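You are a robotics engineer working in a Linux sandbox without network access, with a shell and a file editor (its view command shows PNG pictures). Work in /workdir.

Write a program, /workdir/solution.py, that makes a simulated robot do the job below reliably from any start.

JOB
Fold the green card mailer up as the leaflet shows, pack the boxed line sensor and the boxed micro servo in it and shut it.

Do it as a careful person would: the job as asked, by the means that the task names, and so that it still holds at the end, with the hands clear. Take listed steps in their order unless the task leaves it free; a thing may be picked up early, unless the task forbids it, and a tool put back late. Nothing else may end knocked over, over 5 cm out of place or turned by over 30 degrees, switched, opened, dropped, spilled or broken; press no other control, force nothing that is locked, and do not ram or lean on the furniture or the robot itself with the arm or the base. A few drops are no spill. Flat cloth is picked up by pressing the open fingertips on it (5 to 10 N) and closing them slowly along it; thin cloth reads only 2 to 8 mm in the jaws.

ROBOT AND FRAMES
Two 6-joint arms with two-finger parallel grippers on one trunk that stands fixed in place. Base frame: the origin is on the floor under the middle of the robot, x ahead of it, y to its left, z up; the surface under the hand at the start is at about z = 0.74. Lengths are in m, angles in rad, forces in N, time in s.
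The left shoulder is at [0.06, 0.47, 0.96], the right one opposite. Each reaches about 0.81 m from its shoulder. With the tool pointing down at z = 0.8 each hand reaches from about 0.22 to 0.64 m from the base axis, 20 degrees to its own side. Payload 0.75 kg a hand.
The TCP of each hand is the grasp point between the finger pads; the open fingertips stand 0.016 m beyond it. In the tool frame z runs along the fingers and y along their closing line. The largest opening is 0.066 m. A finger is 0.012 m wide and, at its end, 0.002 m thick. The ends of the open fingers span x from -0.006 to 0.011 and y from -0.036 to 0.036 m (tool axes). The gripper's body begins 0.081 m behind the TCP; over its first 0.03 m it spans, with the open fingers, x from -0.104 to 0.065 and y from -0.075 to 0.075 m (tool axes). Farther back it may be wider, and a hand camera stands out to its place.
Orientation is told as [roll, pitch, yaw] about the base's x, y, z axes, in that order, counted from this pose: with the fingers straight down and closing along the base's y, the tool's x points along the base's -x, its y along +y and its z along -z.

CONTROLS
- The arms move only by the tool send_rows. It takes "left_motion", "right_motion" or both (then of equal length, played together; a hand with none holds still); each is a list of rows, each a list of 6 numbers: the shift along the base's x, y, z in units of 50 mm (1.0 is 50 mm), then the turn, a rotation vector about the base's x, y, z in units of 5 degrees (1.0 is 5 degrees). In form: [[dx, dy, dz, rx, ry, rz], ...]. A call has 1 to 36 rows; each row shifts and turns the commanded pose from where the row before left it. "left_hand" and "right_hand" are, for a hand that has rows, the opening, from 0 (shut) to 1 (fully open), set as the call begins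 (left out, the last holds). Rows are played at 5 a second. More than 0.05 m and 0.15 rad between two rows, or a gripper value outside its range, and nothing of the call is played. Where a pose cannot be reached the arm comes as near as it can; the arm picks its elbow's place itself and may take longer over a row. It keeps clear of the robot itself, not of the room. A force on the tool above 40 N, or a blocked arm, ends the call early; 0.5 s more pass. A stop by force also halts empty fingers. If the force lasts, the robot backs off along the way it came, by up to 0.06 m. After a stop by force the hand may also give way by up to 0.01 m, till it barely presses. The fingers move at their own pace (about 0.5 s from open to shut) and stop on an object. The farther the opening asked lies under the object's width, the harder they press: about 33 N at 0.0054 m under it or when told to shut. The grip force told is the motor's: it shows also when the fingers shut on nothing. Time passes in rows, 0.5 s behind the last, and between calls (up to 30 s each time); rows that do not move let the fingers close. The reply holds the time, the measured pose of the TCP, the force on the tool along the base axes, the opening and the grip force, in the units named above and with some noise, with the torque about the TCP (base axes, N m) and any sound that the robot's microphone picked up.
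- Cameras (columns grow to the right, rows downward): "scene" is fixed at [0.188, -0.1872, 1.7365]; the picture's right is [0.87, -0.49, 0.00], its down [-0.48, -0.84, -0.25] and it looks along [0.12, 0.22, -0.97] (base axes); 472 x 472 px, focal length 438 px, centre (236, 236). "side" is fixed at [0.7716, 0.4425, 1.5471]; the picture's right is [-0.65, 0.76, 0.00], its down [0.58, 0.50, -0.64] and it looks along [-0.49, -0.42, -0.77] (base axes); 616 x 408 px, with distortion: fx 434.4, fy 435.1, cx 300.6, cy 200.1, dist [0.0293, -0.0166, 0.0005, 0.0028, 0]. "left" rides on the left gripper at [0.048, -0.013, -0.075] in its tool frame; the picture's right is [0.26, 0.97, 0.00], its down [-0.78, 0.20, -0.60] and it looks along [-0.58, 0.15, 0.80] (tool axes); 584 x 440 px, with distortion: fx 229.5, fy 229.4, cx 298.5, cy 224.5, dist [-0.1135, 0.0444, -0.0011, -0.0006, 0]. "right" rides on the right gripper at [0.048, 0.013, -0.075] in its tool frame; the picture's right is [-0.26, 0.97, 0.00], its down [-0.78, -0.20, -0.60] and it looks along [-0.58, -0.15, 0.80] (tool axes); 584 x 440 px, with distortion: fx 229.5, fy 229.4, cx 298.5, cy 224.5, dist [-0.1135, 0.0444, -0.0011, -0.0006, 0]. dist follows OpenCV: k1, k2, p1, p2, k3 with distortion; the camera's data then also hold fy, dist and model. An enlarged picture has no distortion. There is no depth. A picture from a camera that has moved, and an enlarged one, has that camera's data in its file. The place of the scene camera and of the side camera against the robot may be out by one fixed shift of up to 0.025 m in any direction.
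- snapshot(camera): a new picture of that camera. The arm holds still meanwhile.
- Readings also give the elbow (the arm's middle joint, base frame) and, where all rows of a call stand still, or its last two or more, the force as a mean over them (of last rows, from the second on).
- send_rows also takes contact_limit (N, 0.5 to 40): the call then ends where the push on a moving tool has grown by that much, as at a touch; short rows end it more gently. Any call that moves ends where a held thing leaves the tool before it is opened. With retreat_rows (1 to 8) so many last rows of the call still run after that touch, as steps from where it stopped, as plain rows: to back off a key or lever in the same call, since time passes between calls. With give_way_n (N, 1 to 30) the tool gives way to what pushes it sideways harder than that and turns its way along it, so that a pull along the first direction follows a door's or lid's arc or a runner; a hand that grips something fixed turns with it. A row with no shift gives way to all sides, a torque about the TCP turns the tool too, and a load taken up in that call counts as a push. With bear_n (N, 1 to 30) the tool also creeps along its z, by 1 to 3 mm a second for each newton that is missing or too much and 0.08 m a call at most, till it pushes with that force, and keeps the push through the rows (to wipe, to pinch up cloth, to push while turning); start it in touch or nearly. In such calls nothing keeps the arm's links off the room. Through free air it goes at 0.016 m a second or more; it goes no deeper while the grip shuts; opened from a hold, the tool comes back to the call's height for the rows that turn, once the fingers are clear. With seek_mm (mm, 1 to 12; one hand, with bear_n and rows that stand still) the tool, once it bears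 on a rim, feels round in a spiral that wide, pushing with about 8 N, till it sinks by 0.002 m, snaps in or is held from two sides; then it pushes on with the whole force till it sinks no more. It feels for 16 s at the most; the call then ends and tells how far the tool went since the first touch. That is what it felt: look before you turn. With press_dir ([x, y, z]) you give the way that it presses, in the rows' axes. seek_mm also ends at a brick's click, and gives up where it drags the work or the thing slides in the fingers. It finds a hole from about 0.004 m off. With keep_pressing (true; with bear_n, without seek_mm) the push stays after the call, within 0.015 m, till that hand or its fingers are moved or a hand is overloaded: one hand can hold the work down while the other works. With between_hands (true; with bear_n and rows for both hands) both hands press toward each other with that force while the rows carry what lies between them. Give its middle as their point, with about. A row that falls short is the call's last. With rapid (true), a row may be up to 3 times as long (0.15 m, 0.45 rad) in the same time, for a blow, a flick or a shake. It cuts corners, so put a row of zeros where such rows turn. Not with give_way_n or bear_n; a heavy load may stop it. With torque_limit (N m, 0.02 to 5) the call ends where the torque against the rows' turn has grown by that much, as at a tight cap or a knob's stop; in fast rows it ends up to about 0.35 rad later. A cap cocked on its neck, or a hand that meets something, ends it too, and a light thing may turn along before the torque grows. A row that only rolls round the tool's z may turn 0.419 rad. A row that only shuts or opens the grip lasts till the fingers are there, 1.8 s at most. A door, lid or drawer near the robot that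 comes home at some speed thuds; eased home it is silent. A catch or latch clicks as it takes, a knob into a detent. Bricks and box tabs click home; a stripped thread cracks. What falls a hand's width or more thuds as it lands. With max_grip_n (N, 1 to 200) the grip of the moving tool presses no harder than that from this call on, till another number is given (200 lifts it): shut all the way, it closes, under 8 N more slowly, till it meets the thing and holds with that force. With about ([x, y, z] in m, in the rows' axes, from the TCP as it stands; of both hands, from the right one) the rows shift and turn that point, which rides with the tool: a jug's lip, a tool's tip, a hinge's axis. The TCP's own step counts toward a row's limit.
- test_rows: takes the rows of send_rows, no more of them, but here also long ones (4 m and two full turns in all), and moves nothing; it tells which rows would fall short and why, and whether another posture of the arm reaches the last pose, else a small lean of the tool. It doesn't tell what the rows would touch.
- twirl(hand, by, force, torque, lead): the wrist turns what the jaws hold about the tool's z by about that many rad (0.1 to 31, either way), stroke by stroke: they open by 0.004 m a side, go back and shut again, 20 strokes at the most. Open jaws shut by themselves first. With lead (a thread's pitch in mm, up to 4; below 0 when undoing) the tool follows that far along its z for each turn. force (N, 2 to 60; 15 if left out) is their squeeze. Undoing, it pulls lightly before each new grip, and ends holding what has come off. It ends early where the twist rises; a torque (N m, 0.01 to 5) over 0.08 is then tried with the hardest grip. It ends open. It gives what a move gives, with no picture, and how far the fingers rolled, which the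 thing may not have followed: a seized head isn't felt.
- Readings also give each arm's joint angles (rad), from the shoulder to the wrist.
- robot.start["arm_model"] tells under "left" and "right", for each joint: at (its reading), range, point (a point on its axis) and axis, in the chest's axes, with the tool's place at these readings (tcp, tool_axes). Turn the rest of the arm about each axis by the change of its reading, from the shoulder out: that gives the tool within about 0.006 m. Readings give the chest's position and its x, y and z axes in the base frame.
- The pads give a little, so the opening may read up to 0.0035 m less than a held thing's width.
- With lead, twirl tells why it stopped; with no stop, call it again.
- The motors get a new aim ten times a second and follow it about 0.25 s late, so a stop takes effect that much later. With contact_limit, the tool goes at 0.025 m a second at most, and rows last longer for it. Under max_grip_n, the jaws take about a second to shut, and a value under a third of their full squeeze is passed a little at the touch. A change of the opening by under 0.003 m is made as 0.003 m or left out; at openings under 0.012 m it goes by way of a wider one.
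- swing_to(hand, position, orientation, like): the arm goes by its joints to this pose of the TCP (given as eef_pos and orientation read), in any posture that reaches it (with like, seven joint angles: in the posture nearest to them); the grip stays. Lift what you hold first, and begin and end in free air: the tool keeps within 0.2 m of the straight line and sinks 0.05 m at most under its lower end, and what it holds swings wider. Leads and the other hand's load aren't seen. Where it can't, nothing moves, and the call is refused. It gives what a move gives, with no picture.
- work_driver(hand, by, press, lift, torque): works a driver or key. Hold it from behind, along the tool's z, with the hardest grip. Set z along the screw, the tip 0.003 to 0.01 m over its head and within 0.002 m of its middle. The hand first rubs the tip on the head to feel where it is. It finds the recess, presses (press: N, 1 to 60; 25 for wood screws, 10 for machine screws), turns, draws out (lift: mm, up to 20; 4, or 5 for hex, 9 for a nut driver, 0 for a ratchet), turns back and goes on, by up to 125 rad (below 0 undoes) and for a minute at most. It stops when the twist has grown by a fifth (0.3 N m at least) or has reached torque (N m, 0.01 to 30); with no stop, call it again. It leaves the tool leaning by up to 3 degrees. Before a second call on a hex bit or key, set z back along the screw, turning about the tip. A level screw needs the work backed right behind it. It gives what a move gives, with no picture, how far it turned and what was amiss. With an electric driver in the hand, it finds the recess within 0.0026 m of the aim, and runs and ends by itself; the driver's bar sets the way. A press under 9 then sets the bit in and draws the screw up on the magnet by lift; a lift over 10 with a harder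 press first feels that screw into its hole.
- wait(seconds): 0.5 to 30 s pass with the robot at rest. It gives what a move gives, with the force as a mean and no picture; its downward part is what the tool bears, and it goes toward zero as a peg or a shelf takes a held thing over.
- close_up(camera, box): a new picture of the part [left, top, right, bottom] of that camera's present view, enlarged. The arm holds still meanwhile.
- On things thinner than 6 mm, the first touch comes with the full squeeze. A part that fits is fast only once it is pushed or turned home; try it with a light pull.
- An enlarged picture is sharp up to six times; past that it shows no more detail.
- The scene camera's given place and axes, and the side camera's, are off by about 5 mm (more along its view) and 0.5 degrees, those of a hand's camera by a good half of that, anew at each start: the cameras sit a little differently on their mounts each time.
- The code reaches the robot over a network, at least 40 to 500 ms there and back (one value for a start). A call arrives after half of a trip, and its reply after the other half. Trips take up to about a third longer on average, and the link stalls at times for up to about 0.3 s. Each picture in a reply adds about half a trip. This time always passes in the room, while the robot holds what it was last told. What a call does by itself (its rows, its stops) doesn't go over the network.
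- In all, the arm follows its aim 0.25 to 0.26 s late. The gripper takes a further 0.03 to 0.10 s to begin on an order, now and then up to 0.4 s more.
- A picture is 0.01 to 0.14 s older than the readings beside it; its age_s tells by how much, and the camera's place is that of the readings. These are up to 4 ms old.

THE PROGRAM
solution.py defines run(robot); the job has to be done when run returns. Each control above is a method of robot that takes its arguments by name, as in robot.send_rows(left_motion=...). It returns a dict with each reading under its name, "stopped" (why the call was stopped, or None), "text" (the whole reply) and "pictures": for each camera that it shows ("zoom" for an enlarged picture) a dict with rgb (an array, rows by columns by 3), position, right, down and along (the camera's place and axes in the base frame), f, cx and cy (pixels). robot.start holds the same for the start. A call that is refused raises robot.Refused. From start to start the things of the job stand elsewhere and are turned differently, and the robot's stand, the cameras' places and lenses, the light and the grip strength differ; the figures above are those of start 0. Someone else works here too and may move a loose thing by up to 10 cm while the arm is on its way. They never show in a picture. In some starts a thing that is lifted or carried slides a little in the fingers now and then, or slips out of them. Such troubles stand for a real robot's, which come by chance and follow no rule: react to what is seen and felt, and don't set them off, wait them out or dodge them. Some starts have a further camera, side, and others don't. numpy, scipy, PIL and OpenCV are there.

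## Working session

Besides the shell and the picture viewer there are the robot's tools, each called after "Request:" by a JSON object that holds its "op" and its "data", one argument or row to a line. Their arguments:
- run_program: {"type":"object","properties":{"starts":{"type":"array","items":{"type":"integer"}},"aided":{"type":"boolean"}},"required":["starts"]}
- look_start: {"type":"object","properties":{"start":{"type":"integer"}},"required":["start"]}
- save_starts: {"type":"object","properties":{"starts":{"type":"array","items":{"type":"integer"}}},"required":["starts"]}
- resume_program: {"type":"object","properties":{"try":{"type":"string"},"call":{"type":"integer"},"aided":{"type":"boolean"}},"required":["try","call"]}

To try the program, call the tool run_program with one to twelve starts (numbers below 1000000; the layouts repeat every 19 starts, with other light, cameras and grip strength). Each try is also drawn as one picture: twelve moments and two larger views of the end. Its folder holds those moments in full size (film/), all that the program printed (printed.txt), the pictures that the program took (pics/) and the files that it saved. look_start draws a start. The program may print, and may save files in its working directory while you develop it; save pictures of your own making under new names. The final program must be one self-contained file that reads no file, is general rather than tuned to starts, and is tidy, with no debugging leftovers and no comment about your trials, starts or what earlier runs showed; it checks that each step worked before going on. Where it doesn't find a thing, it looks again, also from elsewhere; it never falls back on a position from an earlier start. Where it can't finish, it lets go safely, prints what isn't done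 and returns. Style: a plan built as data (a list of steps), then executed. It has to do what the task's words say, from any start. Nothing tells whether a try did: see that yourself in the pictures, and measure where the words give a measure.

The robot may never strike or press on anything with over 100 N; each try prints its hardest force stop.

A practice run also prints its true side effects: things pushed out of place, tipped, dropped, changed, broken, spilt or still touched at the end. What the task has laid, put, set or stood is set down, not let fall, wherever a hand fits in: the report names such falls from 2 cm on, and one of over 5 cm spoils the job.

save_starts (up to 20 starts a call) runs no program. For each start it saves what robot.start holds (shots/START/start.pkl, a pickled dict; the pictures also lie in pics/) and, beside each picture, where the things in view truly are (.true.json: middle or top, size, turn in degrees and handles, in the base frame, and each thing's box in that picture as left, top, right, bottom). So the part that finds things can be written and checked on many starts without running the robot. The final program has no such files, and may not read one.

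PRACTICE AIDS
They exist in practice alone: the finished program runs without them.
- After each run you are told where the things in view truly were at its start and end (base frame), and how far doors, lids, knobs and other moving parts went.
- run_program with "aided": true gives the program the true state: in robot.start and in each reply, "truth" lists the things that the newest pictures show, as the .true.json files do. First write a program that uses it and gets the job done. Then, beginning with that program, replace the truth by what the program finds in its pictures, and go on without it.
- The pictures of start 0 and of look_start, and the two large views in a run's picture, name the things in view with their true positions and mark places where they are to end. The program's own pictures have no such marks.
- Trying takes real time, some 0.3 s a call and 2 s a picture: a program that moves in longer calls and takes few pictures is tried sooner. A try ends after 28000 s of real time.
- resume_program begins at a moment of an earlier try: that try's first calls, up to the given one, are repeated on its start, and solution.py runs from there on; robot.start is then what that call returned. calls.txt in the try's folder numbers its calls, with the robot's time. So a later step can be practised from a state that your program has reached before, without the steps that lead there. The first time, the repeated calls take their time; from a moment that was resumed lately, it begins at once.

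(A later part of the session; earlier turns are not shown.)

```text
The mailer is folded, packed and shut.

start 140: the program ran to its end; ended at 1032 s after 427 calls; force stops 0; side effects: none; picture: runs/073_start140/film.png
truly, at the start (base frame, m): green card mailer middle [0.355, 0.01, 0.741], turned -90.0 degrees; boxed line sensor middle [0.456, -0.285, 0.748], turned -122.0 degrees; green card mailer inside top [0.359, 0.01, 0.743], turned -90.0 degrees; boxed micro servo middle [0.414, 0.328, 0.748], turned -103.0 degrees; green card mailer left wall top middle [0.355, 0.166, 0.741], turned to 0.0 degrees (shut 90.0, open 0.0); green card mailer left outer wall middle [0.355, 0.133, 0.741], turned to -0.0 degrees (shut 90.0, open 0.0); green card mailer left front ear middle [0.273, 0.124, 0.741], turned to -0.0 degrees (shut 90.0, open 0.0); green card mailer left inner wall middle [0.355, 0.199, 0.741], turned to 0.0 degrees (shut 90.0, open 0.0); green card mailer left back ear middle [0.437, 0.124, 0.741], turned to 0.0 degrees (shut 90.0, open 0.0); green card mailer right front ear middle [0.273, -0.103, 0.741], turned to -0.0 degrees (shut 90.0, open 0.0); green card mailer right outer wall middle [0.355, -0.113, 0.741], turned to -0.0 degrees (shut 90.0, open 0.0); green card mailer front wall middle [0.272, 0.01, 0.741], turned to 0.0 degrees (shut 90.0, open 0.0); green card mailer right wall top middle [0.355, -0.145, 0.741], turned to 0.0 degrees (shut 90.0, open 0.0); green card mailer right inner wall middle [0.355, -0.178, 0.741], turned to 0.0 degrees (shut 90.0, open 0.0); green card mailer back wall middle [0.439, 0.01, 0.741], turned to -0.0 degrees (shut 90.0, open 0.0); green card mailer left lid wing middle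 [0.521, 0.114, 0.741], turned to 0.0 degrees (shut 90.0, open 0.0)
truly, at the end (base frame, m): green card mailer middle [0.384, 0.001, 0.741], turned -89.0 degrees; boxed line sensor middle [0.386, -0.034, 0.751], turned 0.0 degrees; green card mailer inside top [0.388, 0.001, 0.743], turned -89.0 degrees; boxed micro servo middle [0.389, 0.039, 0.751], turned -178.0 degrees; green card mailer left wall top middle [0.383, 0.092, 0.801], turned to 81.7 degrees (shut 90.0, open 0.0); green card mailer right wall top middle [0.385, -0.089, 0.8], turned to 90.5 degrees (shut 90.0, open 0.0); green card mailer left front ear middle [0.351, 0.091, 0.771], turned to 89.5 degrees (shut 90.0, open 0.0); green card mailer left outer wall middle [0.383, 0.095, 0.771], turned to 89.6 degrees (shut 90.0, open 0.0); green card mailer right front ear middle [0.353, -0.089, 0.771], turned to 89.4 degrees (shut 90.0, open 0.0); green card mailer left inner wall middle [0.383, 0.088, 0.773], turned to 97.6 degrees (shut 90.0, open 0.0); green card mailer left lid wing middle [0.384, 0.083, 0.777], turned to 92.0 degrees (shut 90.0, open 0.0); green card mailer right outer wall middle [0.385, -0.092, 0.771], turned to 89.5 degrees (shut 90.0, open 0.0); green card mailer left back ear middle [0.413, 0.092, 0.769], turned to 89.5 degrees (shut 90.0, open 0.0); green card mailer right inner wall middle [0.385, -0.085, 0.771], turned to 88.8 degrees (shut 90.0, open 0.0); green card mailer right lid wing middle [0.386, -0.08, 0.777], turned to 92.1 degrees (shut 90.0, open 0.0); green card mailer right back ear middle [0.415, -0.088, 0.769], turned to 89.5 degrees (shut 90.0, open 0.0)
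truly, parts that move: green card mailer left wall top turns from 90 (shut) to 0 (open) degrees: 0 at the start, -0.1 to 98.8 on the way, 81.7 at the end; green card mailer left outer wall turns from 90 (shut) to 0 (open) degrees: -0 at the start, -0 to 90.7 on the way, 89.6 at the end; green card mailer left front ear turns from 90 (shut) to 0 (open) degrees: -0 at the start, -69.2 to 152 on the way, 89.5 at the end; green card mailer left inner wall turns from 90 (shut) to 0 (open) degrees: 0 at the start, 0 to 109.1 on the way, 97.6 at the end; green card mailer left back ear turns from 90 (shut) to 0 (open) degrees: 0 at the start, -59.6 to 149.6 on the way, 89.5 at the end; green card mailer right front ear turns from 90 (shut) to 0 (open) degrees: -0 at the start, -69.2 to 154.9 on the way, 89.4 at the end; green card mailer right outer wall turns from 90 (shut) to 0 (open) degrees: -0 at the start, -1 to 90.8 on the way, 89.5 at the end; green card mailer front wall turns from 90 (shut) to 0 (open) degrees: 0 at the start, 0 to 160.3 on the way, 86.2 at the end
Setback while trying to set the boxed line sensor aside: the boxed line sensor is not between the fingers
The mailer is folded, packed and shut.

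start 141: the program ran to its end; ended at 941 s after 444 calls; force stops 0; side effects: none; picture: runs/073_start141/film.png
truly, at the start (base frame, m): green card mailer middle [0.338, 0.054, 0.741], turned -65.0 degrees; boxed line sensor middle [0.378, -0.289, 0.748], turned -98.0 degrees; green card mailer inside top [0.341, 0.056, 0.743], turned -65.0 degrees; boxed micro servo middle [0.392, 0.313, 0.748], turned -119.0 degrees; green card mailer right front ear middle [0.312, -0.084, 0.741], turned to -0.0 degrees (shut 90.0, open 0.0); green card mailer right wall top middle [0.404, -0.087, 0.741], turned to 0.0 degrees (shut 90.0, open 0.0); green card mailer right outer wall middle [0.39, -0.057, 0.741], turned to -0.0 degrees (shut 90.0, open 0.0); green card mailer right inner wall middle [0.418, -0.116, 0.741], turned to 0.0 degrees (shut 90.0, open 0.0); green card mailer front wall middle [0.262, 0.018, 0.741], turned to 0.0 degrees (shut 90.0, open 0.0); green card mailer left back ear middle [0.363, 0.192, 0.741], turned to 0.0 degrees (shut 90.0, open 0.0); green card mailer right back ear middle [0.461, -0.014, 0.741], turned to 0.0 degrees (shut 90.0, open 0.0); green card mailer left wall top middle [0.271, 0.195, 0.741], turned to 0.0 degrees (shut 90.0, open 0.0); green card mailer left lid wing middle [0.443, 0.219, 0.741], turned to 0.0 degrees (shut 90.0, open 0.0); green card mailer left outer wall middle [0.285, 0.165, 0.741], turned to -0.0 degrees (shut 90.0, open 0.0); green card mailer left inner wall middle [0.257, 0.224, 0.741], turned to 0.0 degrees (shut 90.0, open 0.0); green card mailer back wall middle [0.413, 0.09, 0.741], turned to -0.0 degrees (shut 90.0, open 0.0)
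truly, at the end (base frame, m): green card mailer middle [0.383, 0.001, 0.741], turned -89.0 degrees; boxed line sensor middle [0.387, -0.032, 0.751], turned 1.0 degrees; green card mailer inside top [0.387, 0.001, 0.743], turned -89.0 degrees; boxed micro servo middle [0.386, 0.038, 0.751], turned -179.0 degrees; green card mailer left wall top middle [0.382, 0.091, 0.801], turned to 81.6 degrees (shut 90.0, open 0.0); green card mailer right wall top middle [0.385, -0.089, 0.801], turned to 89.1 degrees (shut 90.0, open 0.0); green card mailer right front ear middle [0.353, -0.09, 0.771], turned to 89.6 degrees (shut 90.0, open 0.0); green card mailer left outer wall middle [0.381, 0.094, 0.771], turned to 89.6 degrees (shut 90.0, open 0.0); green card mailer left front ear middle [0.35, 0.09, 0.771], turned to 89.5 degrees (shut 90.0, open 0.0); green card mailer right outer wall middle [0.385, -0.093, 0.771], turned to 89.5 degrees (shut 90.0, open 0.0); green card mailer left inner wall middle [0.382, 0.087, 0.773], turned to 97.6 degrees (shut 90.0, open 0.0); green card mailer right inner wall middle [0.384, -0.086, 0.772], turned to 90.2 degrees (shut 90.0, open 0.0); green card mailer left lid wing middle [0.382, 0.081, 0.777], turned to 93.5 degrees (shut 90.0, open 0.0); green card mailer right lid wing middle [0.385, -0.08, 0.777], turned to 93.0 degrees (shut 90.0, open 0.0); green card mailer left back ear middle [0.411, 0.091, 0.769], turned to 89.5 degrees (shut 90.0, open 0.0); green card mailer right back ear middle [0.414, -0.089, 0.769], turned to 89.5 degrees (shut 90.0, open 0.0)
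truly, parts that move: green card mailer right front ear turns from 90 (shut) to 0 (open) degrees: -0 at the start, -62.9 to 152.9 on the way, 89.6 at the end; green card mailer right wall top turns from 90 (shut) to 0 (open) degrees: 0 at the start, -0.9 to 99 on the way, 89.1 at the end; green card mailer right outer wall turns from 90 (shut) to 0 (open) degrees: -0 at the start, -1.1 to 90.5 on the way, 89.5 at the end; green card mailer right inner wall turns from 90 (shut) to 0 (open) degrees: 0 at the start, 0 to 108.6 on the way, 90.2 at the end; green card mailer front wall turns from 90 (shut) to 0 (open) degrees: 0 at the start, 0 to 158.2 on the way, 86.7 at the end; green card mailer left back ear turns from 90 (shut) to 0 (open) degrees: 0 at the start, -63.4 to 153.3 on the way, 89.5 at the end; green card mailer right back ear turns from 90 (shut) to 0 (open) degrees: 0 at the start, -64.4 to 153.5 on the way, 89.5 at the end; green card mailer left wall top turns from 90 (shut) to 0 (open) degrees: 0 at the start, -0.2 to 99 on the way, 81.6 at the end
The mailer is folded, packed and shut.
```

```bash
cd /workdir; ls runs | tail -15; wc -l solution.py; ls runs/073_start137 runs/073_start137/pics | head -60; cat runs/073_start137/printed.txt | head -60
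```

```text
072_start122
073_start130
073_start131
073_start132
073_start133
073_start134
073_start135
073_start136
073_start137
073_start138
073_start139
073_start140
073_start141
900_start102
900_start110
1819 solution.py
runs/073_start137:
calls.txt
film
film.png
pics
printed.txt
solution.py

runs/073_start137/pics:
000_left.json
000_left.png
000_right.json
000_right.png
000_scene.json
000_scene.png
000_side.json
000_side.png
002_zoom.json
002_zoom.png
003_zoom.json
003_zoom.png
006_zoom.json
006_zoom.png
007_zoom.json
007_zoom.png
009_zoom.json
009_zoom.png
010_zoom.json
010_zoom.png
013_zoom.json
013_zoom.png
014_zoom.json
014_zoom.png
016_zoom.json
016_zoom.png
018_zoom.json
018_zoom.png
020_zoom.json
020_zoom.png
021_zoom.json
021_zoom.png
024_zoom.json
024_zoom.png
025_zoom.json
025_zoom.png
027_zoom.json
027_zoom.png
028_zoom.json
028_zoom.png
032_zoom.json
032_zoom.png
033_zoom.json
033_zoom.png
036_zoom.json
036_zoom.png
037_zoom.json
037_zoom.png
040_zoom.json
040_zoom.png
041_zoom.json
Setback while trying to pack the boxed line sensor: the boxed line sensor is not between the fingers
The mailer is folded, packed and shut.
```

View /workdir/runs/073_start137/film.png

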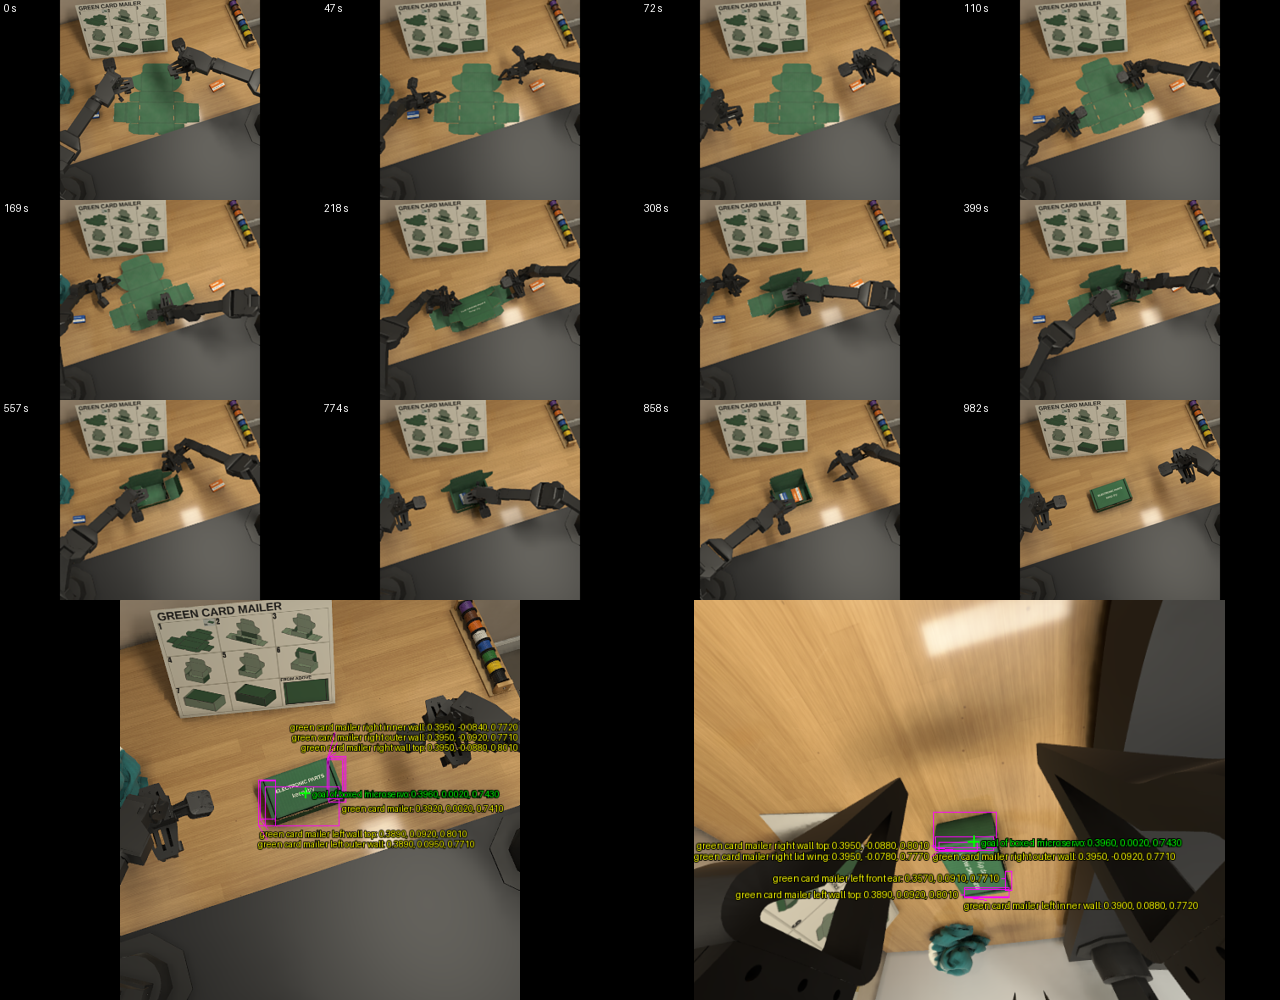

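Request:
{"op": "run_program", "data": {
  "starts": [142,143,144,145,146,147,148]
}}

```text
start 142: the program ran to its end; ended at 870 s after 418 calls; force stops 0; side effects: none; picture: runs/074_start142/film.png
truly, at the start (base frame, m): green card mailer middle [0.362, -0.004, 0.741], turned -83.0 degrees; boxed line sensor middle [0.401, -0.296, 0.748], turned -80.0 degrees; green card mailer inside top [0.366, -0.003, 0.743], turned -83.0 degrees; boxed micro servo middle [0.393, 0.356, 0.748], turned -55.0 degrees; green card mailer right front ear middle [0.295, -0.127, 0.741], turned to -0.0 degrees (shut 90.0, open 0.0); green card mailer right outer wall middle [0.377, -0.126, 0.741], turned to -0.0 degrees (shut 90.0, open 0.0); green card mailer right wall top middle [0.381, -0.158, 0.741], turned to 0.0 degrees (shut 90.0, open 0.0); green card mailer right inner wall middle [0.385, -0.19, 0.741], turned to 0.0 degrees (shut 90.0, open 0.0); green card mailer front wall middle [0.279, -0.014, 0.741], turned to 0.0 degrees (shut 90.0, open 0.0); green card mailer right back ear middle [0.458, -0.106, 0.741], turned to 0.0 degrees (shut 90.0, open 0.0); green card mailer left wall top middle [0.343, 0.151, 0.741], turned to 0.0 degrees (shut 90.0, open 0.0); green card mailer left outer wall middle [0.347, 0.118, 0.741], turned to -0.0 degrees (shut 90.0, open 0.0); green card mailer left inner wall middle [0.339, 0.183, 0.741], turned to 0.0 degrees (shut 90.0, open 0.0); green card mailer left front ear middle [0.266, 0.099, 0.741], turned to -0.0 degrees (shut 90.0, open 0.0); green card mailer back wall middle [0.445, 0.007, 0.741], turned to -0.0 degrees (shut 90.0, open 0.0); green card mailer left back ear middle [0.429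, 0.119, 0.741], turned to 0.0 degrees (shut 90.0, open 0.0)
truly, at the end (base frame, m): green card mailer middle [0.38, 0.004, 0.741], turned -89.0 degrees; boxed line sensor middle [0.381, -0.029, 0.751], turned 1.0 degrees; green card mailer inside top [0.384, 0.004, 0.743], turned -89.0 degrees; boxed micro servo middle [0.383, 0.042, 0.751], turned -177.0 degrees; green card mailer left wall top middle [0.378, 0.094, 0.801], turned to 81.8 degrees (shut 90.0, open 0.0); green card mailer right wall top middle [0.382, -0.086, 0.801], turned to 87.9 degrees (shut 90.0, open 0.0); green card mailer left front ear middle [0.346, 0.093, 0.771], turned to 89.4 degrees (shut 90.0, open 0.0); green card mailer left outer wall middle [0.378, 0.098, 0.771], turned to 89.6 degrees (shut 90.0, open 0.0); green card mailer right front ear middle [0.35, -0.087, 0.771], turned to 89.6 degrees (shut 90.0, open 0.0); green card mailer right outer wall middle [0.382, -0.089, 0.771], turned to 89.5 degrees (shut 90.0, open 0.0); green card mailer left inner wall middle [0.378, 0.091, 0.772], turned to 97.4 degrees (shut 90.0, open 0.0); green card mailer left lid wing middle [0.379, 0.085, 0.777], turned to 92.0 degrees (shut 90.0, open 0.0); green card mailer right inner wall middle [0.382, -0.082, 0.772], turned to 91.4 degrees (shut 90.0, open 0.0); green card mailer left back ear middle [0.408, 0.095, 0.769], turned to 89.5 degrees (shut 90.0, open 0.0); green card mailer right lid wing middle [0.383, -0.076, 0.777], turned to 94.3 degrees (shut 90.0, open 0.0); green card mailer right back ear middle [0.412, -0.085, 0.769], turned to 89.5 degrees (shut 90.0, open 0.0)
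truly, parts that move: green card mailer right front ear turns from 90 (shut) to 0 (open) degrees: -0 at the start, -57.2 to 155.2 on the way, 89.6 at the end; green card mailer right outer wall turns from 90 (shut) to 0 (open) degrees: -0 at the start, -0.4 to 91.5 on the way, 89.5 at the end; green card mailer right wall top turns from 90 (shut) to 0 (open) degrees: 0 at the start, -0.9 to 98.2 on the way, 87.9 at the end; green card mailer right inner wall turns from 90 (shut) to 0 (open) degrees: 0 at the start, 0 to 109.8 on the way, 91.4 at the end; green card mailer front wall turns from 90 (shut) to 0 (open) degrees: 0 at the start, 0 to 156.4 on the way, 85.9 at the end; green card mailer right back ear turns from 90 (shut) to 0 (open) degrees: 0 at the start, -64.2 to 154.2 on the way, 89.5 at the end; green card mailer left wall top turns from 90 (shut) to 0 (open) degrees: 0 at the start, -0.2 to 97 on the way, 81.8 at the end; green card mailer left outer wall turns from 90 (shut) to 0 (open) degrees: -0 at the start, -0 to 91.4 on the way, 89.6 at the end
The mailer is folded, packed and shut.

start 143: the program ran to its end; ended at 926 s after 404 calls; force stops 0; side effects: none; picture: runs/074_start143/film.png
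truly, at the start (base frame, m): green card mailer middle [0.299, -0.09, 0.741], turned -98.0 degrees; boxed line sensor middle [0.391, -0.301, 0.748], turned -78.0 degrees; green card mailer inside top [0.303, -0.091, 0.743], turned -98.0 degrees; boxed micro servo middle [0.411, 0.331, 0.748], turned -109.0 degrees; green card mailer left wall top middle [0.319, 0.064, 0.741], turned to 0.0 degrees (shut 90.0, open 0.0); green card mailer left inner wall middle [0.324, 0.096, 0.741], turned to 0.0 degrees (shut 90.0, open 0.0); green card mailer left outer wall middle [0.315, 0.032, 0.741], turned to -0.0 degrees (shut 90.0, open 0.0); green card mailer left back ear middle [0.395, 0.011, 0.741], turned to 0.0 degrees (shut 90.0, open 0.0); green card mailer left front ear middle [0.232, 0.033, 0.741], turned to -0.0 degrees (shut 90.0, open 0.0); green card mailer left lid wing middle [0.477, -0.01, 0.741], turned to 0.0 degrees (shut 90.0, open 0.0); green card mailer back wall middle [0.382, -0.101, 0.741], turned to -0.0 degrees (shut 90.0, open 0.0); green card mailer right back ear middle [0.365, -0.214, 0.741], turned to 0.0 degrees (shut 90.0, open 0.0); green card mailer right outer wall middle [0.282, -0.212, 0.741], turned to -0.0 degrees (shut 90.0, open 0.0); green card mailer right wall top middle [0.278, -0.245, 0.741], turned to 0.0 degrees (shut 90.0, open 0.0); green card mailer front wall middle [0.216, -0.079, 0.741], turned to 0.0 degrees (shut 90.0, open 0.0); green card mailer right lid wing middle [0.449, -0.215, 0.741], turned to 0.0 degrees (shut 90.0, open 0.0)
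truly, at the end (base frame, m): green card mailer middle [0.397, 0.0, 0.741], turned -93.0 degrees; boxed line sensor middle [0.395, -0.034, 0.751], turned -4.0 degrees; green card mailer inside top [0.401, 0.0, 0.743], turned -93.0 degrees; boxed micro servo middle [0.403, 0.038, 0.751], turned 177.0 degrees; green card mailer left wall top middle [0.401, 0.09, 0.801], turned to 80.9 degrees (shut 90.0, open 0.0); green card mailer right wall top middle [0.392, -0.09, 0.801], turned to 89.8 degrees (shut 90.0, open 0.0); green card mailer left front ear middle [0.369, 0.092, 0.771], turned to 89.5 degrees (shut 90.0, open 0.0); green card mailer left outer wall middle [0.402, 0.094, 0.771], turned to 89.6 degrees (shut 90.0, open 0.0); green card mailer right front ear middle [0.36, -0.088, 0.771], turned to 89.6 degrees (shut 90.0, open 0.0); green card mailer left inner wall middle [0.401, 0.087, 0.773], turned to 98.3 degrees (shut 90.0, open 0.0); green card mailer right outer wall middle [0.392, -0.093, 0.771], turned to 89.5 degrees (shut 90.0, open 0.0); green card mailer left lid wing middle [0.402, 0.082, 0.777], turned to 90.4 degrees (shut 90.0, open 0.0); green card mailer right inner wall middle [0.392, -0.086, 0.772], turned to 89.5 degrees (shut 90.0, open 0.0); green card mailer right lid wing middle [0.393, -0.081, 0.777], turned to 91.2 degrees (shut 90.0, open 0.0); green card mailer left back ear middle [0.431, 0.089, 0.769], turned to 89.5 degrees (shut 90.0, open 0.0); green card mailer right back ear middle [0.421, -0.091, 0.769], turned to 89.5 degrees (shut 90.0, open 0.0)
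truly, parts that move: green card mailer left wall top turns from 90 (shut) to 0 (open) degrees: 0 at the start, -0.2 to 98.8 on the way, 80.9 at the end; green card mailer left inner wall turns from 90 (shut) to 0 (open) degrees: 0 at the start, 0 to 109.7 on the way, 98.3 at the end; green card mailer left outer wall turns from 90 (shut) to 0 (open) degrees: -0 at the start, -0 to 90.6 on the way, 89.6 at the end; green card mailer left back ear turns from 90 (shut) to 0 (open) degrees: 0 at the start, -62 to 152.5 on the way, 89.5 at the end; green card mailer left front ear turns from 90 (shut) to 0 (open) degrees: -0 at the start, -56.8 to 150.5 on the way, 89.5 at the end; green card mailer left lid wing turns from 90 (shut) to 0 (open) degrees: 0 at the start, -21.5 to 156.1 on the way, 90.4 at the end; green card mailer back wall turns from 90 (shut) to 0 (open) degrees: -0 at the start, -0.1 to 157.8 on the way, 91.3 at the end; green card mailer right back ear turns from 90 (shut) to 0 (open) degrees: 0 at the start, -63.4 to 151.8 on the way, 89.5 at the end
The mailer is folded, packed and shut.

start 144: the program ran to its end; ended at 930 s after 446 calls; force stops 0; side effects: none; picture: runs/074_start144/film.png
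truly, at the start (base frame, m): green card mailer middle [0.372, -0.067, 0.741], turned -79.0 degrees; boxed line sensor middle [0.516, -0.342, 0.748], turned -113.0 degrees; green card mailer inside top [0.376, -0.066, 0.743], turned -79.0 degrees; boxed micro servo middle [0.484, 0.325, 0.748], turned -67.0 degrees; green card mailer right outer wall middle [0.395, -0.188, 0.741], turned to -0.0 degrees (shut 90.0, open 0.0); green card mailer right wall top middle [0.402, -0.22, 0.741], turned to 0.0 degrees (shut 90.0, open 0.0); green card mailer right front ear middle [0.313, -0.194, 0.741], turned to -0.0 degrees (shut 90.0, open 0.0); green card mailer right inner wall middle [0.408, -0.252, 0.741], turned to 0.0 degrees (shut 90.0, open 0.0); green card mailer right back ear middle [0.474, -0.163, 0.741], turned to 0.0 degrees (shut 90.0, open 0.0); green card mailer left inner wall middle [0.337, 0.118, 0.741], turned to 0.0 degrees (shut 90.0, open 0.0); green card mailer left wall top middle [0.343, 0.086, 0.741], turned to 0.0 degrees (shut 90.0, open 0.0); green card mailer front wall middle [0.291, -0.082, 0.741], turned to 0.0 degrees (shut 90.0, open 0.0); green card mailer left outer wall middle [0.349, 0.054, 0.741], turned to -0.0 degrees (shut 90.0, open 0.0); green card mailer back wall middle [0.455, -0.051, 0.741], turned to -0.0 degrees (shut 90.0, open 0.0); green card mailer left front ear middle [0.27, 0.03, 0.741], turned to -0.0 degrees (shut 90.0, open 0.0); green card mailer left back ear middle [0.432, 0.06, 0.741], turned to 0.0 degrees (shut 90.0, open 0.0)
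truly, at the end (base frame, m): green card mailer middle [0.386, 0.004, 0.741], turned -89.0 degrees; boxed line sensor middle [0.39, -0.029, 0.751], turned 1.0 degrees; green card mailer inside top [0.39, 0.004, 0.743], turned -89.0 degrees; boxed micro servo middle [0.39, 0.04, 0.751], turned -179.0 degrees; green card mailer right wall top middle [0.388, -0.086, 0.801], turned to 83.4 degrees (shut 90.0, open 0.0); green card mailer left wall top middle [0.385, 0.094, 0.801], turned to 89.8 degrees (shut 90.0, open 0.0); green card mailer right front ear middle [0.356, -0.087, 0.771], turned to 89.4 degrees (shut 90.0, open 0.0); green card mailer right outer wall middle [0.388, -0.09, 0.771], turned to 89.6 degrees (shut 90.0, open 0.0); green card mailer left front ear middle [0.353, 0.093, 0.771], turned to 89.5 degrees (shut 90.0, open 0.0); green card mailer left outer wall middle [0.385, 0.097, 0.771], turned to 89.5 degrees (shut 90.0, open 0.0); green card mailer right inner wall middle [0.388, -0.083, 0.772], turned to 95.9 degrees (shut 90.0, open 0.0); green card mailer right lid wing middle [0.388, -0.077, 0.777], turned to 93.7 degrees (shut 90.0, open 0.0); green card mailer left inner wall middle [0.385, 0.09, 0.772], turned to 89.5 degrees (shut 90.0, open 0.0); green card mailer right back ear middle [0.417, -0.086, 0.769], turned to 89.5 degrees (shut 90.0, open 0.0); green card mailer left lid wing middle [0.386, 0.084, 0.777], turned to 95.6 degrees (shut 90.0, open 0.0); green card mailer left back ear middle [0.415, 0.094, 0.769], turned to 89.5 degrees (shut 90.0, open 0.0)
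truly, parts that move: green card mailer right outer wall turns from 90 (shut) to 0 (open) degrees: -0 at the start, -2.5 to 90.4 on the way, 89.6 at the end; green card mailer right wall top turns from 90 (shut) to 0 (open) degrees: 0 at the start, -0.9 to 99 on the way, 83.4 at the end; green card mailer right front ear turns from 90 (shut) to 0 (open) degrees: -0 at the start, -46.9 to 151.9 on the way, 89.4 at the end; green card mailer right inner wall turns from 90 (shut) to 0 (open) degrees: 0 at the start, 0 to 110.5 on the way, 95.9 at the end; green card mailer right back ear turns from 90 (shut) to 0 (open) degrees: 0 at the start, -64.6 to 154.6 on the way, 89.5 at the end; green card mailer left inner wall turns from 90 (shut) to 0 (open) degrees: 0 at the start, 0 to 109.5 on the way, 89.5 at the end; green card mailer left wall top turns from 90 (shut) to 0 (open) degrees: 0 at the start, -0.2 to 98.9 on the way, 89.8 at the end; green card mailer front wall turns from 90 (shut) to 0 (open) degrees: 0 at the start, -0.1 to 153.4 on the way, 86.2 at the end
The mailer is folded, packed and shut.

start 145: the program ran to its end; ended at 1018 s after 471 calls; force stops 0; side effects: none; picture: runs/074_start145/film.png
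truly, at the start (base frame, m): green card mailer middle [0.307, 0.132, 0.741], turned -58.0 degrees; boxed line sensor middle [0.408, -0.254, 0.748], turned -80.0 degrees; green card mailer inside top [0.31, 0.134, 0.743], turned -58.0 degrees; boxed micro servo middle [0.392, 0.397, 0.748], turned -97.0 degrees; green card mailer left lid wing middle [0.391, 0.308, 0.741], turned to 0.0 degrees (shut 90.0, open 0.0); green card mailer left back ear middle [0.315, 0.272, 0.741], turned to 0.0 degrees (shut 90.0, open 0.0); green card mailer right wall top middle [0.39, 0.0, 0.741], turned to 0.0 degrees (shut 90.0, open 0.0); green card mailer right front ear middle [0.298, -0.008, 0.741], turned to -0.0 degrees (shut 90.0, open 0.0); green card mailer right inner wall middle [0.407, -0.027, 0.741], turned to 0.0 degrees (shut 90.0, open 0.0); green card mailer left wall top middle [0.223, 0.263, 0.741], turned to 0.0 degrees (shut 90.0, open 0.0); green card mailer right outer wall middle [0.373, 0.028, 0.741], turned to -0.0 degrees (shut 90.0, open 0.0); green card mailer left outer wall middle [0.241, 0.235, 0.741], turned to -0.0 degrees (shut 90.0, open 0.0); green card mailer left inner wall middle [0.206, 0.29, 0.741], turned to 0.0 degrees (shut 90.0, open 0.0); green card mailer lid middle [0.446, 0.22, 0.741], turned to -0.0 degrees (shut 90.0, open 0.0); green card mailer back wall middle [0.377, 0.176, 0.741], turned to -0.0 degrees (shut 90.0, open 0.0); green card mailer right back ear middle [0.437, 0.08, 0.741], turned to 0.0 degrees (shut 90.0, open 0.0)
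truly, at the end (base frame, m): green card mailer middle [0.391, -0.008, 0.741], turned -90.0 degrees; boxed line sensor middle [0.392, -0.041, 0.751], turned -1.0 degrees; green card mailer inside top [0.395, -0.008, 0.743], turned -90.0 degrees; boxed micro servo middle [0.395, 0.026, 0.751], turned 178.0 degrees; green card mailer right wall top middle [0.39, -0.098, 0.801], turned to 80.7 degrees (shut 90.0, open 0.0); green card mailer left wall top middle [0.391, 0.082, 0.8], turned to 93.2 degrees (shut 90.0, open 0.0); green card mailer right front ear middle [0.358, -0.098, 0.771], turned to 89.5 degrees (shut 90.0, open 0.0); green card mailer right outer wall middle [0.39, -0.102, 0.771], turned to 89.6 degrees (shut 90.0, open 0.0); green card mailer right inner wall middle [0.39, -0.094, 0.773], turned to 98.5 degrees (shut 90.0, open 0.0); green card mailer right lid wing middle [0.391, -0.088, 0.777], turned to 94.3 degrees (shut 90.0, open 0.0); green card mailer left front ear middle [0.359, 0.082, 0.771], turned to 89.7 degrees (shut 90.0, open 0.0); green card mailer left outer wall middle [0.391, 0.085, 0.771], turned to 89.5 degrees (shut 90.0, open 0.0); green card mailer right back ear middle [0.42, -0.098, 0.769], turned to 89.5 degrees (shut 90.0, open 0.0); green card mailer left inner wall middle [0.391, 0.078, 0.771], turned to 86.1 degrees (shut 90.0, open 0.0); green card mailer left lid wing middle [0.392, 0.071, 0.777], turned to 96.7 degrees (shut 90.0, open 0.0); green card mailer left back ear middle [0.421, 0.082, 0.769], turned to 89.5 degrees (shut 90.0, open 0.0)
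truly, parts that move: green card mailer left lid wing turns from 90 (shut) to 0 (open) degrees: 0 at the start, -21.8 to 165.5 on the way, 96.7 at the end; green card mailer left back ear turns from 90 (shut) to 0 (open) degrees: 0 at the start, -67.5 to 155.9 on the way, 89.5 at the end; green card mailer right wall top turns from 90 (shut) to 0 (open) degrees: 0 at the start, -1.1 to 98.9 on the way, 80.7 at the end; green card mailer right front ear turns from 90 (shut) to 0 (open) degrees: -0 at the start, -65.3 to 146 on the way, 89.5 at the end; green card mailer right inner wall turns from 90 (shut) to 0 (open) degrees: 0 at the start, 0 to 109.2 on the way, 98.5 at the end; green card mailer left wall top turns from 90 (shut) to 0 (open) degrees: 0 at the start, -0.2 to 98.8 on the way, 93.2 at the end; green card mailer right outer wall turns from 90 (shut) to 0 (open) degrees: -0 at the start, -0.7 to 90.5 on the way, 89.6 at the end; green card mailer left outer wall turns from 90 (shut) to 0 (open) degrees: -0 at the start, -0 to 90.6 on the way, 89.5 at the end
Setback while trying to set the boxed line sensor aside: the right hand cannot reach that far
Setback while trying to set the boxed line sensor aside: the right hand cannot reach that far
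The mailer is folded, packed and shut.

start 146: the program ran to its end; ended at 1014 s after 434 calls; force stops 0; side effects: none; picture: runs/074_start146/film.png
truly, at the start (base frame, m): green card mailer middle [0.298, -0.06, 0.741], turned -86.0 degrees; boxed line sensor middle [0.387, -0.323, 0.748], turned -68.0 degrees; green card mailer inside top [0.302, -0.059, 0.743], turned -86.0 degrees; boxed micro servo middle [0.341, 0.273, 0.748], turned -60.0 degrees; green card mailer left back ear middle [0.373, 0.059, 0.741], turned to 0.0 degrees (shut 90.0, open 0.0); green card mailer left outer wall middle [0.29, 0.063, 0.741], turned to -0.0 degrees (shut 90.0, open 0.0); green card mailer left wall top middle [0.288, 0.096, 0.741], turned to 0.0 degrees (shut 90.0, open 0.0); green card mailer left inner wall middle [0.286, 0.128, 0.741], turned to 0.0 degrees (shut 90.0, open 0.0); green card mailer left lid wing middle [0.457, 0.054, 0.741], turned to 0.0 degrees (shut 90.0, open 0.0); green card mailer back wall middle [0.381, -0.054, 0.741], turned to -0.0 degrees (shut 90.0, open 0.0); green card mailer left front ear middle [0.209, 0.049, 0.741], turned to -0.0 degrees (shut 90.0, open 0.0); green card mailer lid middle [0.463, -0.049, 0.741], turned to -0.0 degrees (shut 90.0, open 0.0); green card mailer front wall middle [0.215, -0.065, 0.741], turned to 0.0 degrees (shut 90.0, open 0.0); green card mailer right outer wall middle [0.305, -0.182, 0.741], turned to -0.0 degrees (shut 90.0, open 0.0); green card mailer right wall top middle [0.308, -0.215, 0.741], turned to 0.0 degrees (shut 90.0, open 0.0); green card mailer right back ear middle [0.387, -0.168, 0.741], turned to 0.0 degrees (shut 90.0, open 0.0)
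truly, at the end (base frame, m): green card mailer middle [0.384, 0.006, 0.741], turned -89.0 degrees; boxed line sensor middle [0.385, -0.028, 0.751], turned 2.0 degrees; green card mailer inside top [0.388, 0.006, 0.743], turned -89.0 degrees; boxed micro servo middle [0.391, 0.043, 0.751], turned -179.0 degrees; green card mailer left wall top middle [0.383, 0.097, 0.801], turned to 81.5 degrees (shut 90.0, open 0.0); green card mailer right wall top middle [0.386, -0.084, 0.801], turned to 88.3 degrees (shut 90.0, open 0.0); green card mailer left front ear middle [0.351, 0.096, 0.771], turned to 89.5 degrees (shut 90.0, open 0.0); green card mailer left outer wall middle [0.383, 0.1, 0.771], turned to 89.6 degrees (shut 90.0, open 0.0); green card mailer right front ear middle [0.354, -0.084, 0.771], turned to 89.7 degrees (shut 90.0, open 0.0); green card mailer right outer wall middle [0.386, -0.087, 0.771], turned to 89.5 degrees (shut 90.0, open 0.0); green card mailer left inner wall middle [0.383, 0.093, 0.773], turned to 97.7 degrees (shut 90.0, open 0.0); green card mailer left lid wing middle [0.383, 0.087, 0.777], turned to 93.7 degrees (shut 90.0, open 0.0); green card mailer right inner wall middle [0.386, -0.08, 0.772], turned to 91.0 degrees (shut 90.0, open 0.0); green card mailer right lid wing middle [0.386, -0.074, 0.777], turned to 93.8 degrees (shut 90.0, open 0.0); green card mailer left back ear middle [0.412, 0.097, 0.769], turned to 89.5 degrees (shut 90.0, open 0.0); green card mailer right back ear middle [0.416, -0.083, 0.769], turned to 89.7 degrees (shut 90.0, open 0.0)
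truly, parts that move: green card mailer left back ear turns from 90 (shut) to 0 (open) degrees: 0 at the start, -61.6 to 154.5 on the way, 89.5 at the end; green card mailer left outer wall turns from 90 (shut) to 0 (open) degrees: -0 at the start, -0 to 90.5 on the way, 89.6 at the end; green card mailer left wall top turns from 90 (shut) to 0 (open) degrees: 0 at the start, -0.2 to 99.1 on the way, 81.5 at the end; green card mailer left inner wall turns from 90 (shut) to 0 (open) degrees: 0 at the start, 0 to 109.8 on the way, 97.7 at the end; green card mailer left lid wing turns from 90 (shut) to 0 (open) degrees: 0 at the start, -22.1 to 160.3 on the way, 93.7 at the end; green card mailer back wall turns from 90 (shut) to 0 (open) degrees: -0 at the start, -0.1 to 157.6 on the way, 91.3 at the end; green card mailer left front ear turns from 90 (shut) to 0 (open) degrees: -0 at the start, -64.6 to 153.4 on the way, 89.5 at the end; green card mailer lid turns from 90 (shut) to 0 (open) degrees: -0 at the start, -22.3 to 91.2 on the way, 91.1 at the end
The mailer is folded, packed and shut.

start 147: the program ran to its end; ended at 970 s after 446 calls; force stops 1, the hardest at 40 N; side effects: none; picture: runs/074_start147/film.png
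truly, at the start (base frame, m): green card mailer middle [0.285, 0.021, 0.741], turned -91.0 degrees; boxed line sensor middle [0.362, -0.32, 0.748], turned -74.0 degrees; green card mailer inside top [0.289, 0.021, 0.743], turned -91.0 degrees; boxed micro servo middle [0.339, 0.281, 0.748], turned -103.0 degrees; green card mailer right outer wall middle [0.282, -0.102, 0.741], turned to -0.0 degrees (shut 90.0, open 0.0); green card mailer right wall top middle [0.281, -0.135, 0.741], turned to 0.0 degrees (shut 90.0, open 0.0); green card mailer left wall top middle [0.288, 0.177, 0.741], turned to 0.0 degrees (shut 90.0, open 0.0); green card mailer right inner wall middle [0.28, -0.167, 0.741], turned to 0.0 degrees (shut 90.0, open 0.0); green card mailer left outer wall middle [0.287, 0.144, 0.741], turned to -0.0 degrees (shut 90.0, open 0.0); green card mailer left inner wall middle [0.289, 0.209, 0.741], turned to 0.0 degrees (shut 90.0, open 0.0); green card mailer right front ear middle [0.2, -0.091, 0.741], turned to -0.0 degrees (shut 90.0, open 0.0); green card mailer left back ear middle [0.369, 0.133, 0.741], turned to 0.0 degrees (shut 90.0, open 0.0); green card mailer right back ear middle [0.364, -0.094, 0.741], turned to 0.0 degrees (shut 90.0, open 0.0); green card mailer left front ear middle [0.205, 0.137, 0.741], turned to -0.0 degrees (shut 90.0, open 0.0); green card mailer front wall middle [0.201, 0.023, 0.741], turned to 0.0 degrees (shut 90.0, open 0.0); green card mailer left lid wing middle [0.453, 0.121, 0.741], turned to 0.0 degrees (shut 90.0, open 0.0)
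truly, at the end (base frame, m): green card mailer middle [0.38, 0.001, 0.741], turned -91.0 degrees; boxed line sensor middle [0.379, -0.034, 0.751], turned -2.0 degrees; green card mailer inside top [0.384, 0.001, 0.743], turned -91.0 degrees; boxed micro servo middle [0.384, 0.038, 0.751], turned 178.0 degrees; green card mailer right wall top middle [0.378, -0.09, 0.801], turned to 84.8 degrees (shut 90.0, open 0.0); green card mailer left wall top middle [0.381, 0.091, 0.801], turned to 88.3 degrees (shut 90.0, open 0.0); green card mailer left front ear middle [0.349, 0.091, 0.771], turned to 89.4 degrees (shut 90.0, open 0.0); green card mailer right front ear middle [0.346, -0.089, 0.771], turned to 89.6 degrees (shut 90.0, open 0.0); green card mailer left outer wall middle [0.381, 0.094, 0.771], turned to 89.5 degrees (shut 90.0, open 0.0); green card mailer right outer wall middle [0.378, -0.093, 0.771], turned to 89.5 degrees (shut 90.0, open 0.0); green card mailer right inner wall middle [0.378, -0.086, 0.772], turned to 94.5 degrees (shut 90.0, open 0.0); green card mailer left inner wall middle [0.381, 0.087, 0.772], turned to 91.0 degrees (shut 90.0, open 0.0); green card mailer left lid wing middle [0.382, 0.082, 0.777], turned to 92.9 degrees (shut 90.0, open 0.0); green card mailer right lid wing middle [0.379, -0.079, 0.777], turned to 95.2 degrees (shut 90.0, open 0.0); green card mailer right back ear middle [0.408, -0.09, 0.769], turned to 89.5 degrees (shut 90.0, open 0.0); green card mailer left back ear middle [0.411, 0.09, 0.769], turned to 89.5 degrees (shut 90.0, open 0.0)
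truly, parts that move: green card mailer right outer wall turns from 90 (shut) to 0 (open) degrees: -0 at the start, -0.4 to 90.6 on the way, 89.5 at the end; green card mailer right wall top turns from 90 (shut) to 0 (open) degrees: 0 at the start, -1.1 to 99.1 on the way, 84.8 at the end; green card mailer left wall top turns from 90 (shut) to 0 (open) degrees: 0 at the start, -0.2 to 99 on the way, 88.3 at the end; green card mailer right inner wall turns from 90 (shut) to 0 (open) degrees: 0 at the start, 0 to 110.7 on the way, 94.5 at the end; green card mailer left outer wall turns from 90 (shut) to 0 (open) degrees: -0 at the start, -0.1 to 90.5 on the way, 89.5 at the end; green card mailer left inner wall turns from 90 (shut) to 0 (open) degrees: 0 at the start, -0.3 to 109.8 on the way, 91 at the end; green card mailer right front ear turns from 90 (shut) to 0 (open) degrees: -0 at the start, -60.7 to 154.8 on the way, 89.6 at the end; green card mailer left back ear turns from 90 (shut) to 0 (open) degrees: 0 at the start, -65.4 to 154.1 on the way, 89.5 at the end
Setback while trying to raise the left side wall: stopped in row 2 (right hand): the force on the tool passed its limit at 40 N (the readings are from after the stop); the commanded pose is now the measured one
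The mailer is folded, packed and shut.

start 148: the program ran to its end; ended at 872 s after 429 calls; force stops 0; side effects: none; picture: runs/074_start148/film.png
truly, at the start (base frame, m): green card mailer middle [0.357, -0.054, 0.741], turned -120.0 degrees; boxed line sensor middle [0.397, -0.279, 0.748], turned -62.0 degrees; green card mailer inside top [0.36, -0.056, 0.743], turned -120.0 degrees; boxed micro servo middle [0.465, 0.324, 0.748], turned -69.0 degrees; green card mailer left inner wall middle [0.452, 0.108, 0.741], turned to 0.0 degrees (shut 90.0, open 0.0); green card mailer left front ear middle [0.343, 0.085, 0.741], turned to -0.0 degrees (shut 90.0, open 0.0); green card mailer left wall top middle [0.436, 0.08, 0.741], turned to 0.0 degrees (shut 90.0, open 0.0); green card mailer left outer wall middle [0.419, 0.052, 0.741], turned to -0.0 degrees (shut 90.0, open 0.0); green card mailer left back ear middle [0.485, 0.002, 0.741], turned to 0.0 degrees (shut 90.0, open 0.0); green card mailer front wall middle [0.285, -0.012, 0.741], turned to 0.0 degrees (shut 90.0, open 0.0); green card mailer right outer wall middle [0.294, -0.16, 0.741], turned to -0.0 degrees (shut 90.0, open 0.0); green card mailer right wall top middle [0.277, -0.189, 0.741], turned to 0.0 degrees (shut 90.0, open 0.0); green card mailer right back ear middle [0.37, -0.194, 0.741], turned to 0.0 degrees (shut 90.0, open 0.0); green card mailer right inner wall middle [0.261, -0.216, 0.741], turned to 0.0 degrees (shut 90.0, open 0.0); green card mailer back wall middle [0.429, -0.097, 0.741], turned to -0.0 degrees (shut 90.0, open 0.0); green card mailer right front ear middle [0.228, -0.11, 0.741], turned to -0.0 degrees (shut 90.0, open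 0.0)
truly, at the end (base frame, m): green card mailer middle [0.392, -0.002, 0.741], turned -90.0 degrees; boxed line sensor middle [0.391, -0.035, 0.751], turned -1.0 degrees; green card mailer inside top [0.396, -0.002, 0.743], turned -90.0 degrees; boxed micro servo middle [0.4, 0.036, 0.751], turned -180.0 degrees; green card mailer left wall top middle [0.393, 0.089, 0.801], turned to 81.5 degrees (shut 90.0, open 0.0); green card mailer right wall top middle [0.391, -0.092, 0.801], turned to 90.1 degrees (shut 90.0, open 0.0); green card mailer left front ear middle [0.361, 0.089, 0.771], turned to 89.5 degrees (shut 90.0, open 0.0); green card mailer left outer wall middle [0.393, 0.092, 0.771], turned to 89.6 degrees (shut 90.0, open 0.0); green card mailer right front ear middle [0.359, -0.091, 0.771], turned to 89.5 degrees (shut 90.0, open 0.0); green card mailer right outer wall middle [0.391, -0.095, 0.771], turned to 89.5 degrees (shut 90.0, open 0.0); green card mailer left inner wall middle [0.393, 0.085, 0.773], turned to 97.7 degrees (shut 90.0, open 0.0); green card mailer left lid wing middle [0.393, 0.079, 0.777], turned to 94.3 degrees (shut 90.0, open 0.0); green card mailer right inner wall middle [0.391, -0.088, 0.772], turned to 89.2 degrees (shut 90.0, open 0.0); green card mailer right lid wing middle [0.392, -0.082, 0.777], turned to 93.4 degrees (shut 90.0, open 0.0); green card mailer left back ear middle [0.422, 0.088, 0.769], turned to 89.5 degrees (shut 90.0, open 0.0); green card mailer right back ear middle [0.421, -0.092, 0.769], turned to 89.5 degrees (shut 90.0, open 0.0)
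truly, parts that move: green card mailer left inner wall turns from 90 (shut) to 0 (open) degrees: 0 at the start, 0 to 108.8 on the way, 97.7 at the end; green card mailer left front ear turns from 90 (shut) to 0 (open) degrees: -0 at the start, -66.1 to 152.8 on the way, 89.5 at the end; green card mailer left wall top turns from 90 (shut) to 0 (open) degrees: 0 at the start, -0.2 to 98.8 on the way, 81.5 at the end; green card mailer left outer wall turns from 90 (shut) to 0 (open) degrees: -0 at the start, -0 to 90.5 on the way, 89.6 at the end; green card mailer left back ear turns from 90 (shut) to 0 (open) degrees: 0 at the start, -67.3 to 156.1 on the way, 89.5 at the end; green card mailer front wall turns from 90 (shut) to 0 (open) degrees: 0 at the start, 0 to 159.2 on the way, 86.6 at the end; green card mailer right outer wall turns from 90 (shut) to 0 (open) degrees: -0 at the start, -0.6 to 90.5 on the way, 89.5 at the end; green card mailer right wall top turns from 90 (shut) to 0 (open) degrees: 0 at the start, -1 to 98.6 on the way, 90.1 at the end
The mailer is folded, packed and shut.
```

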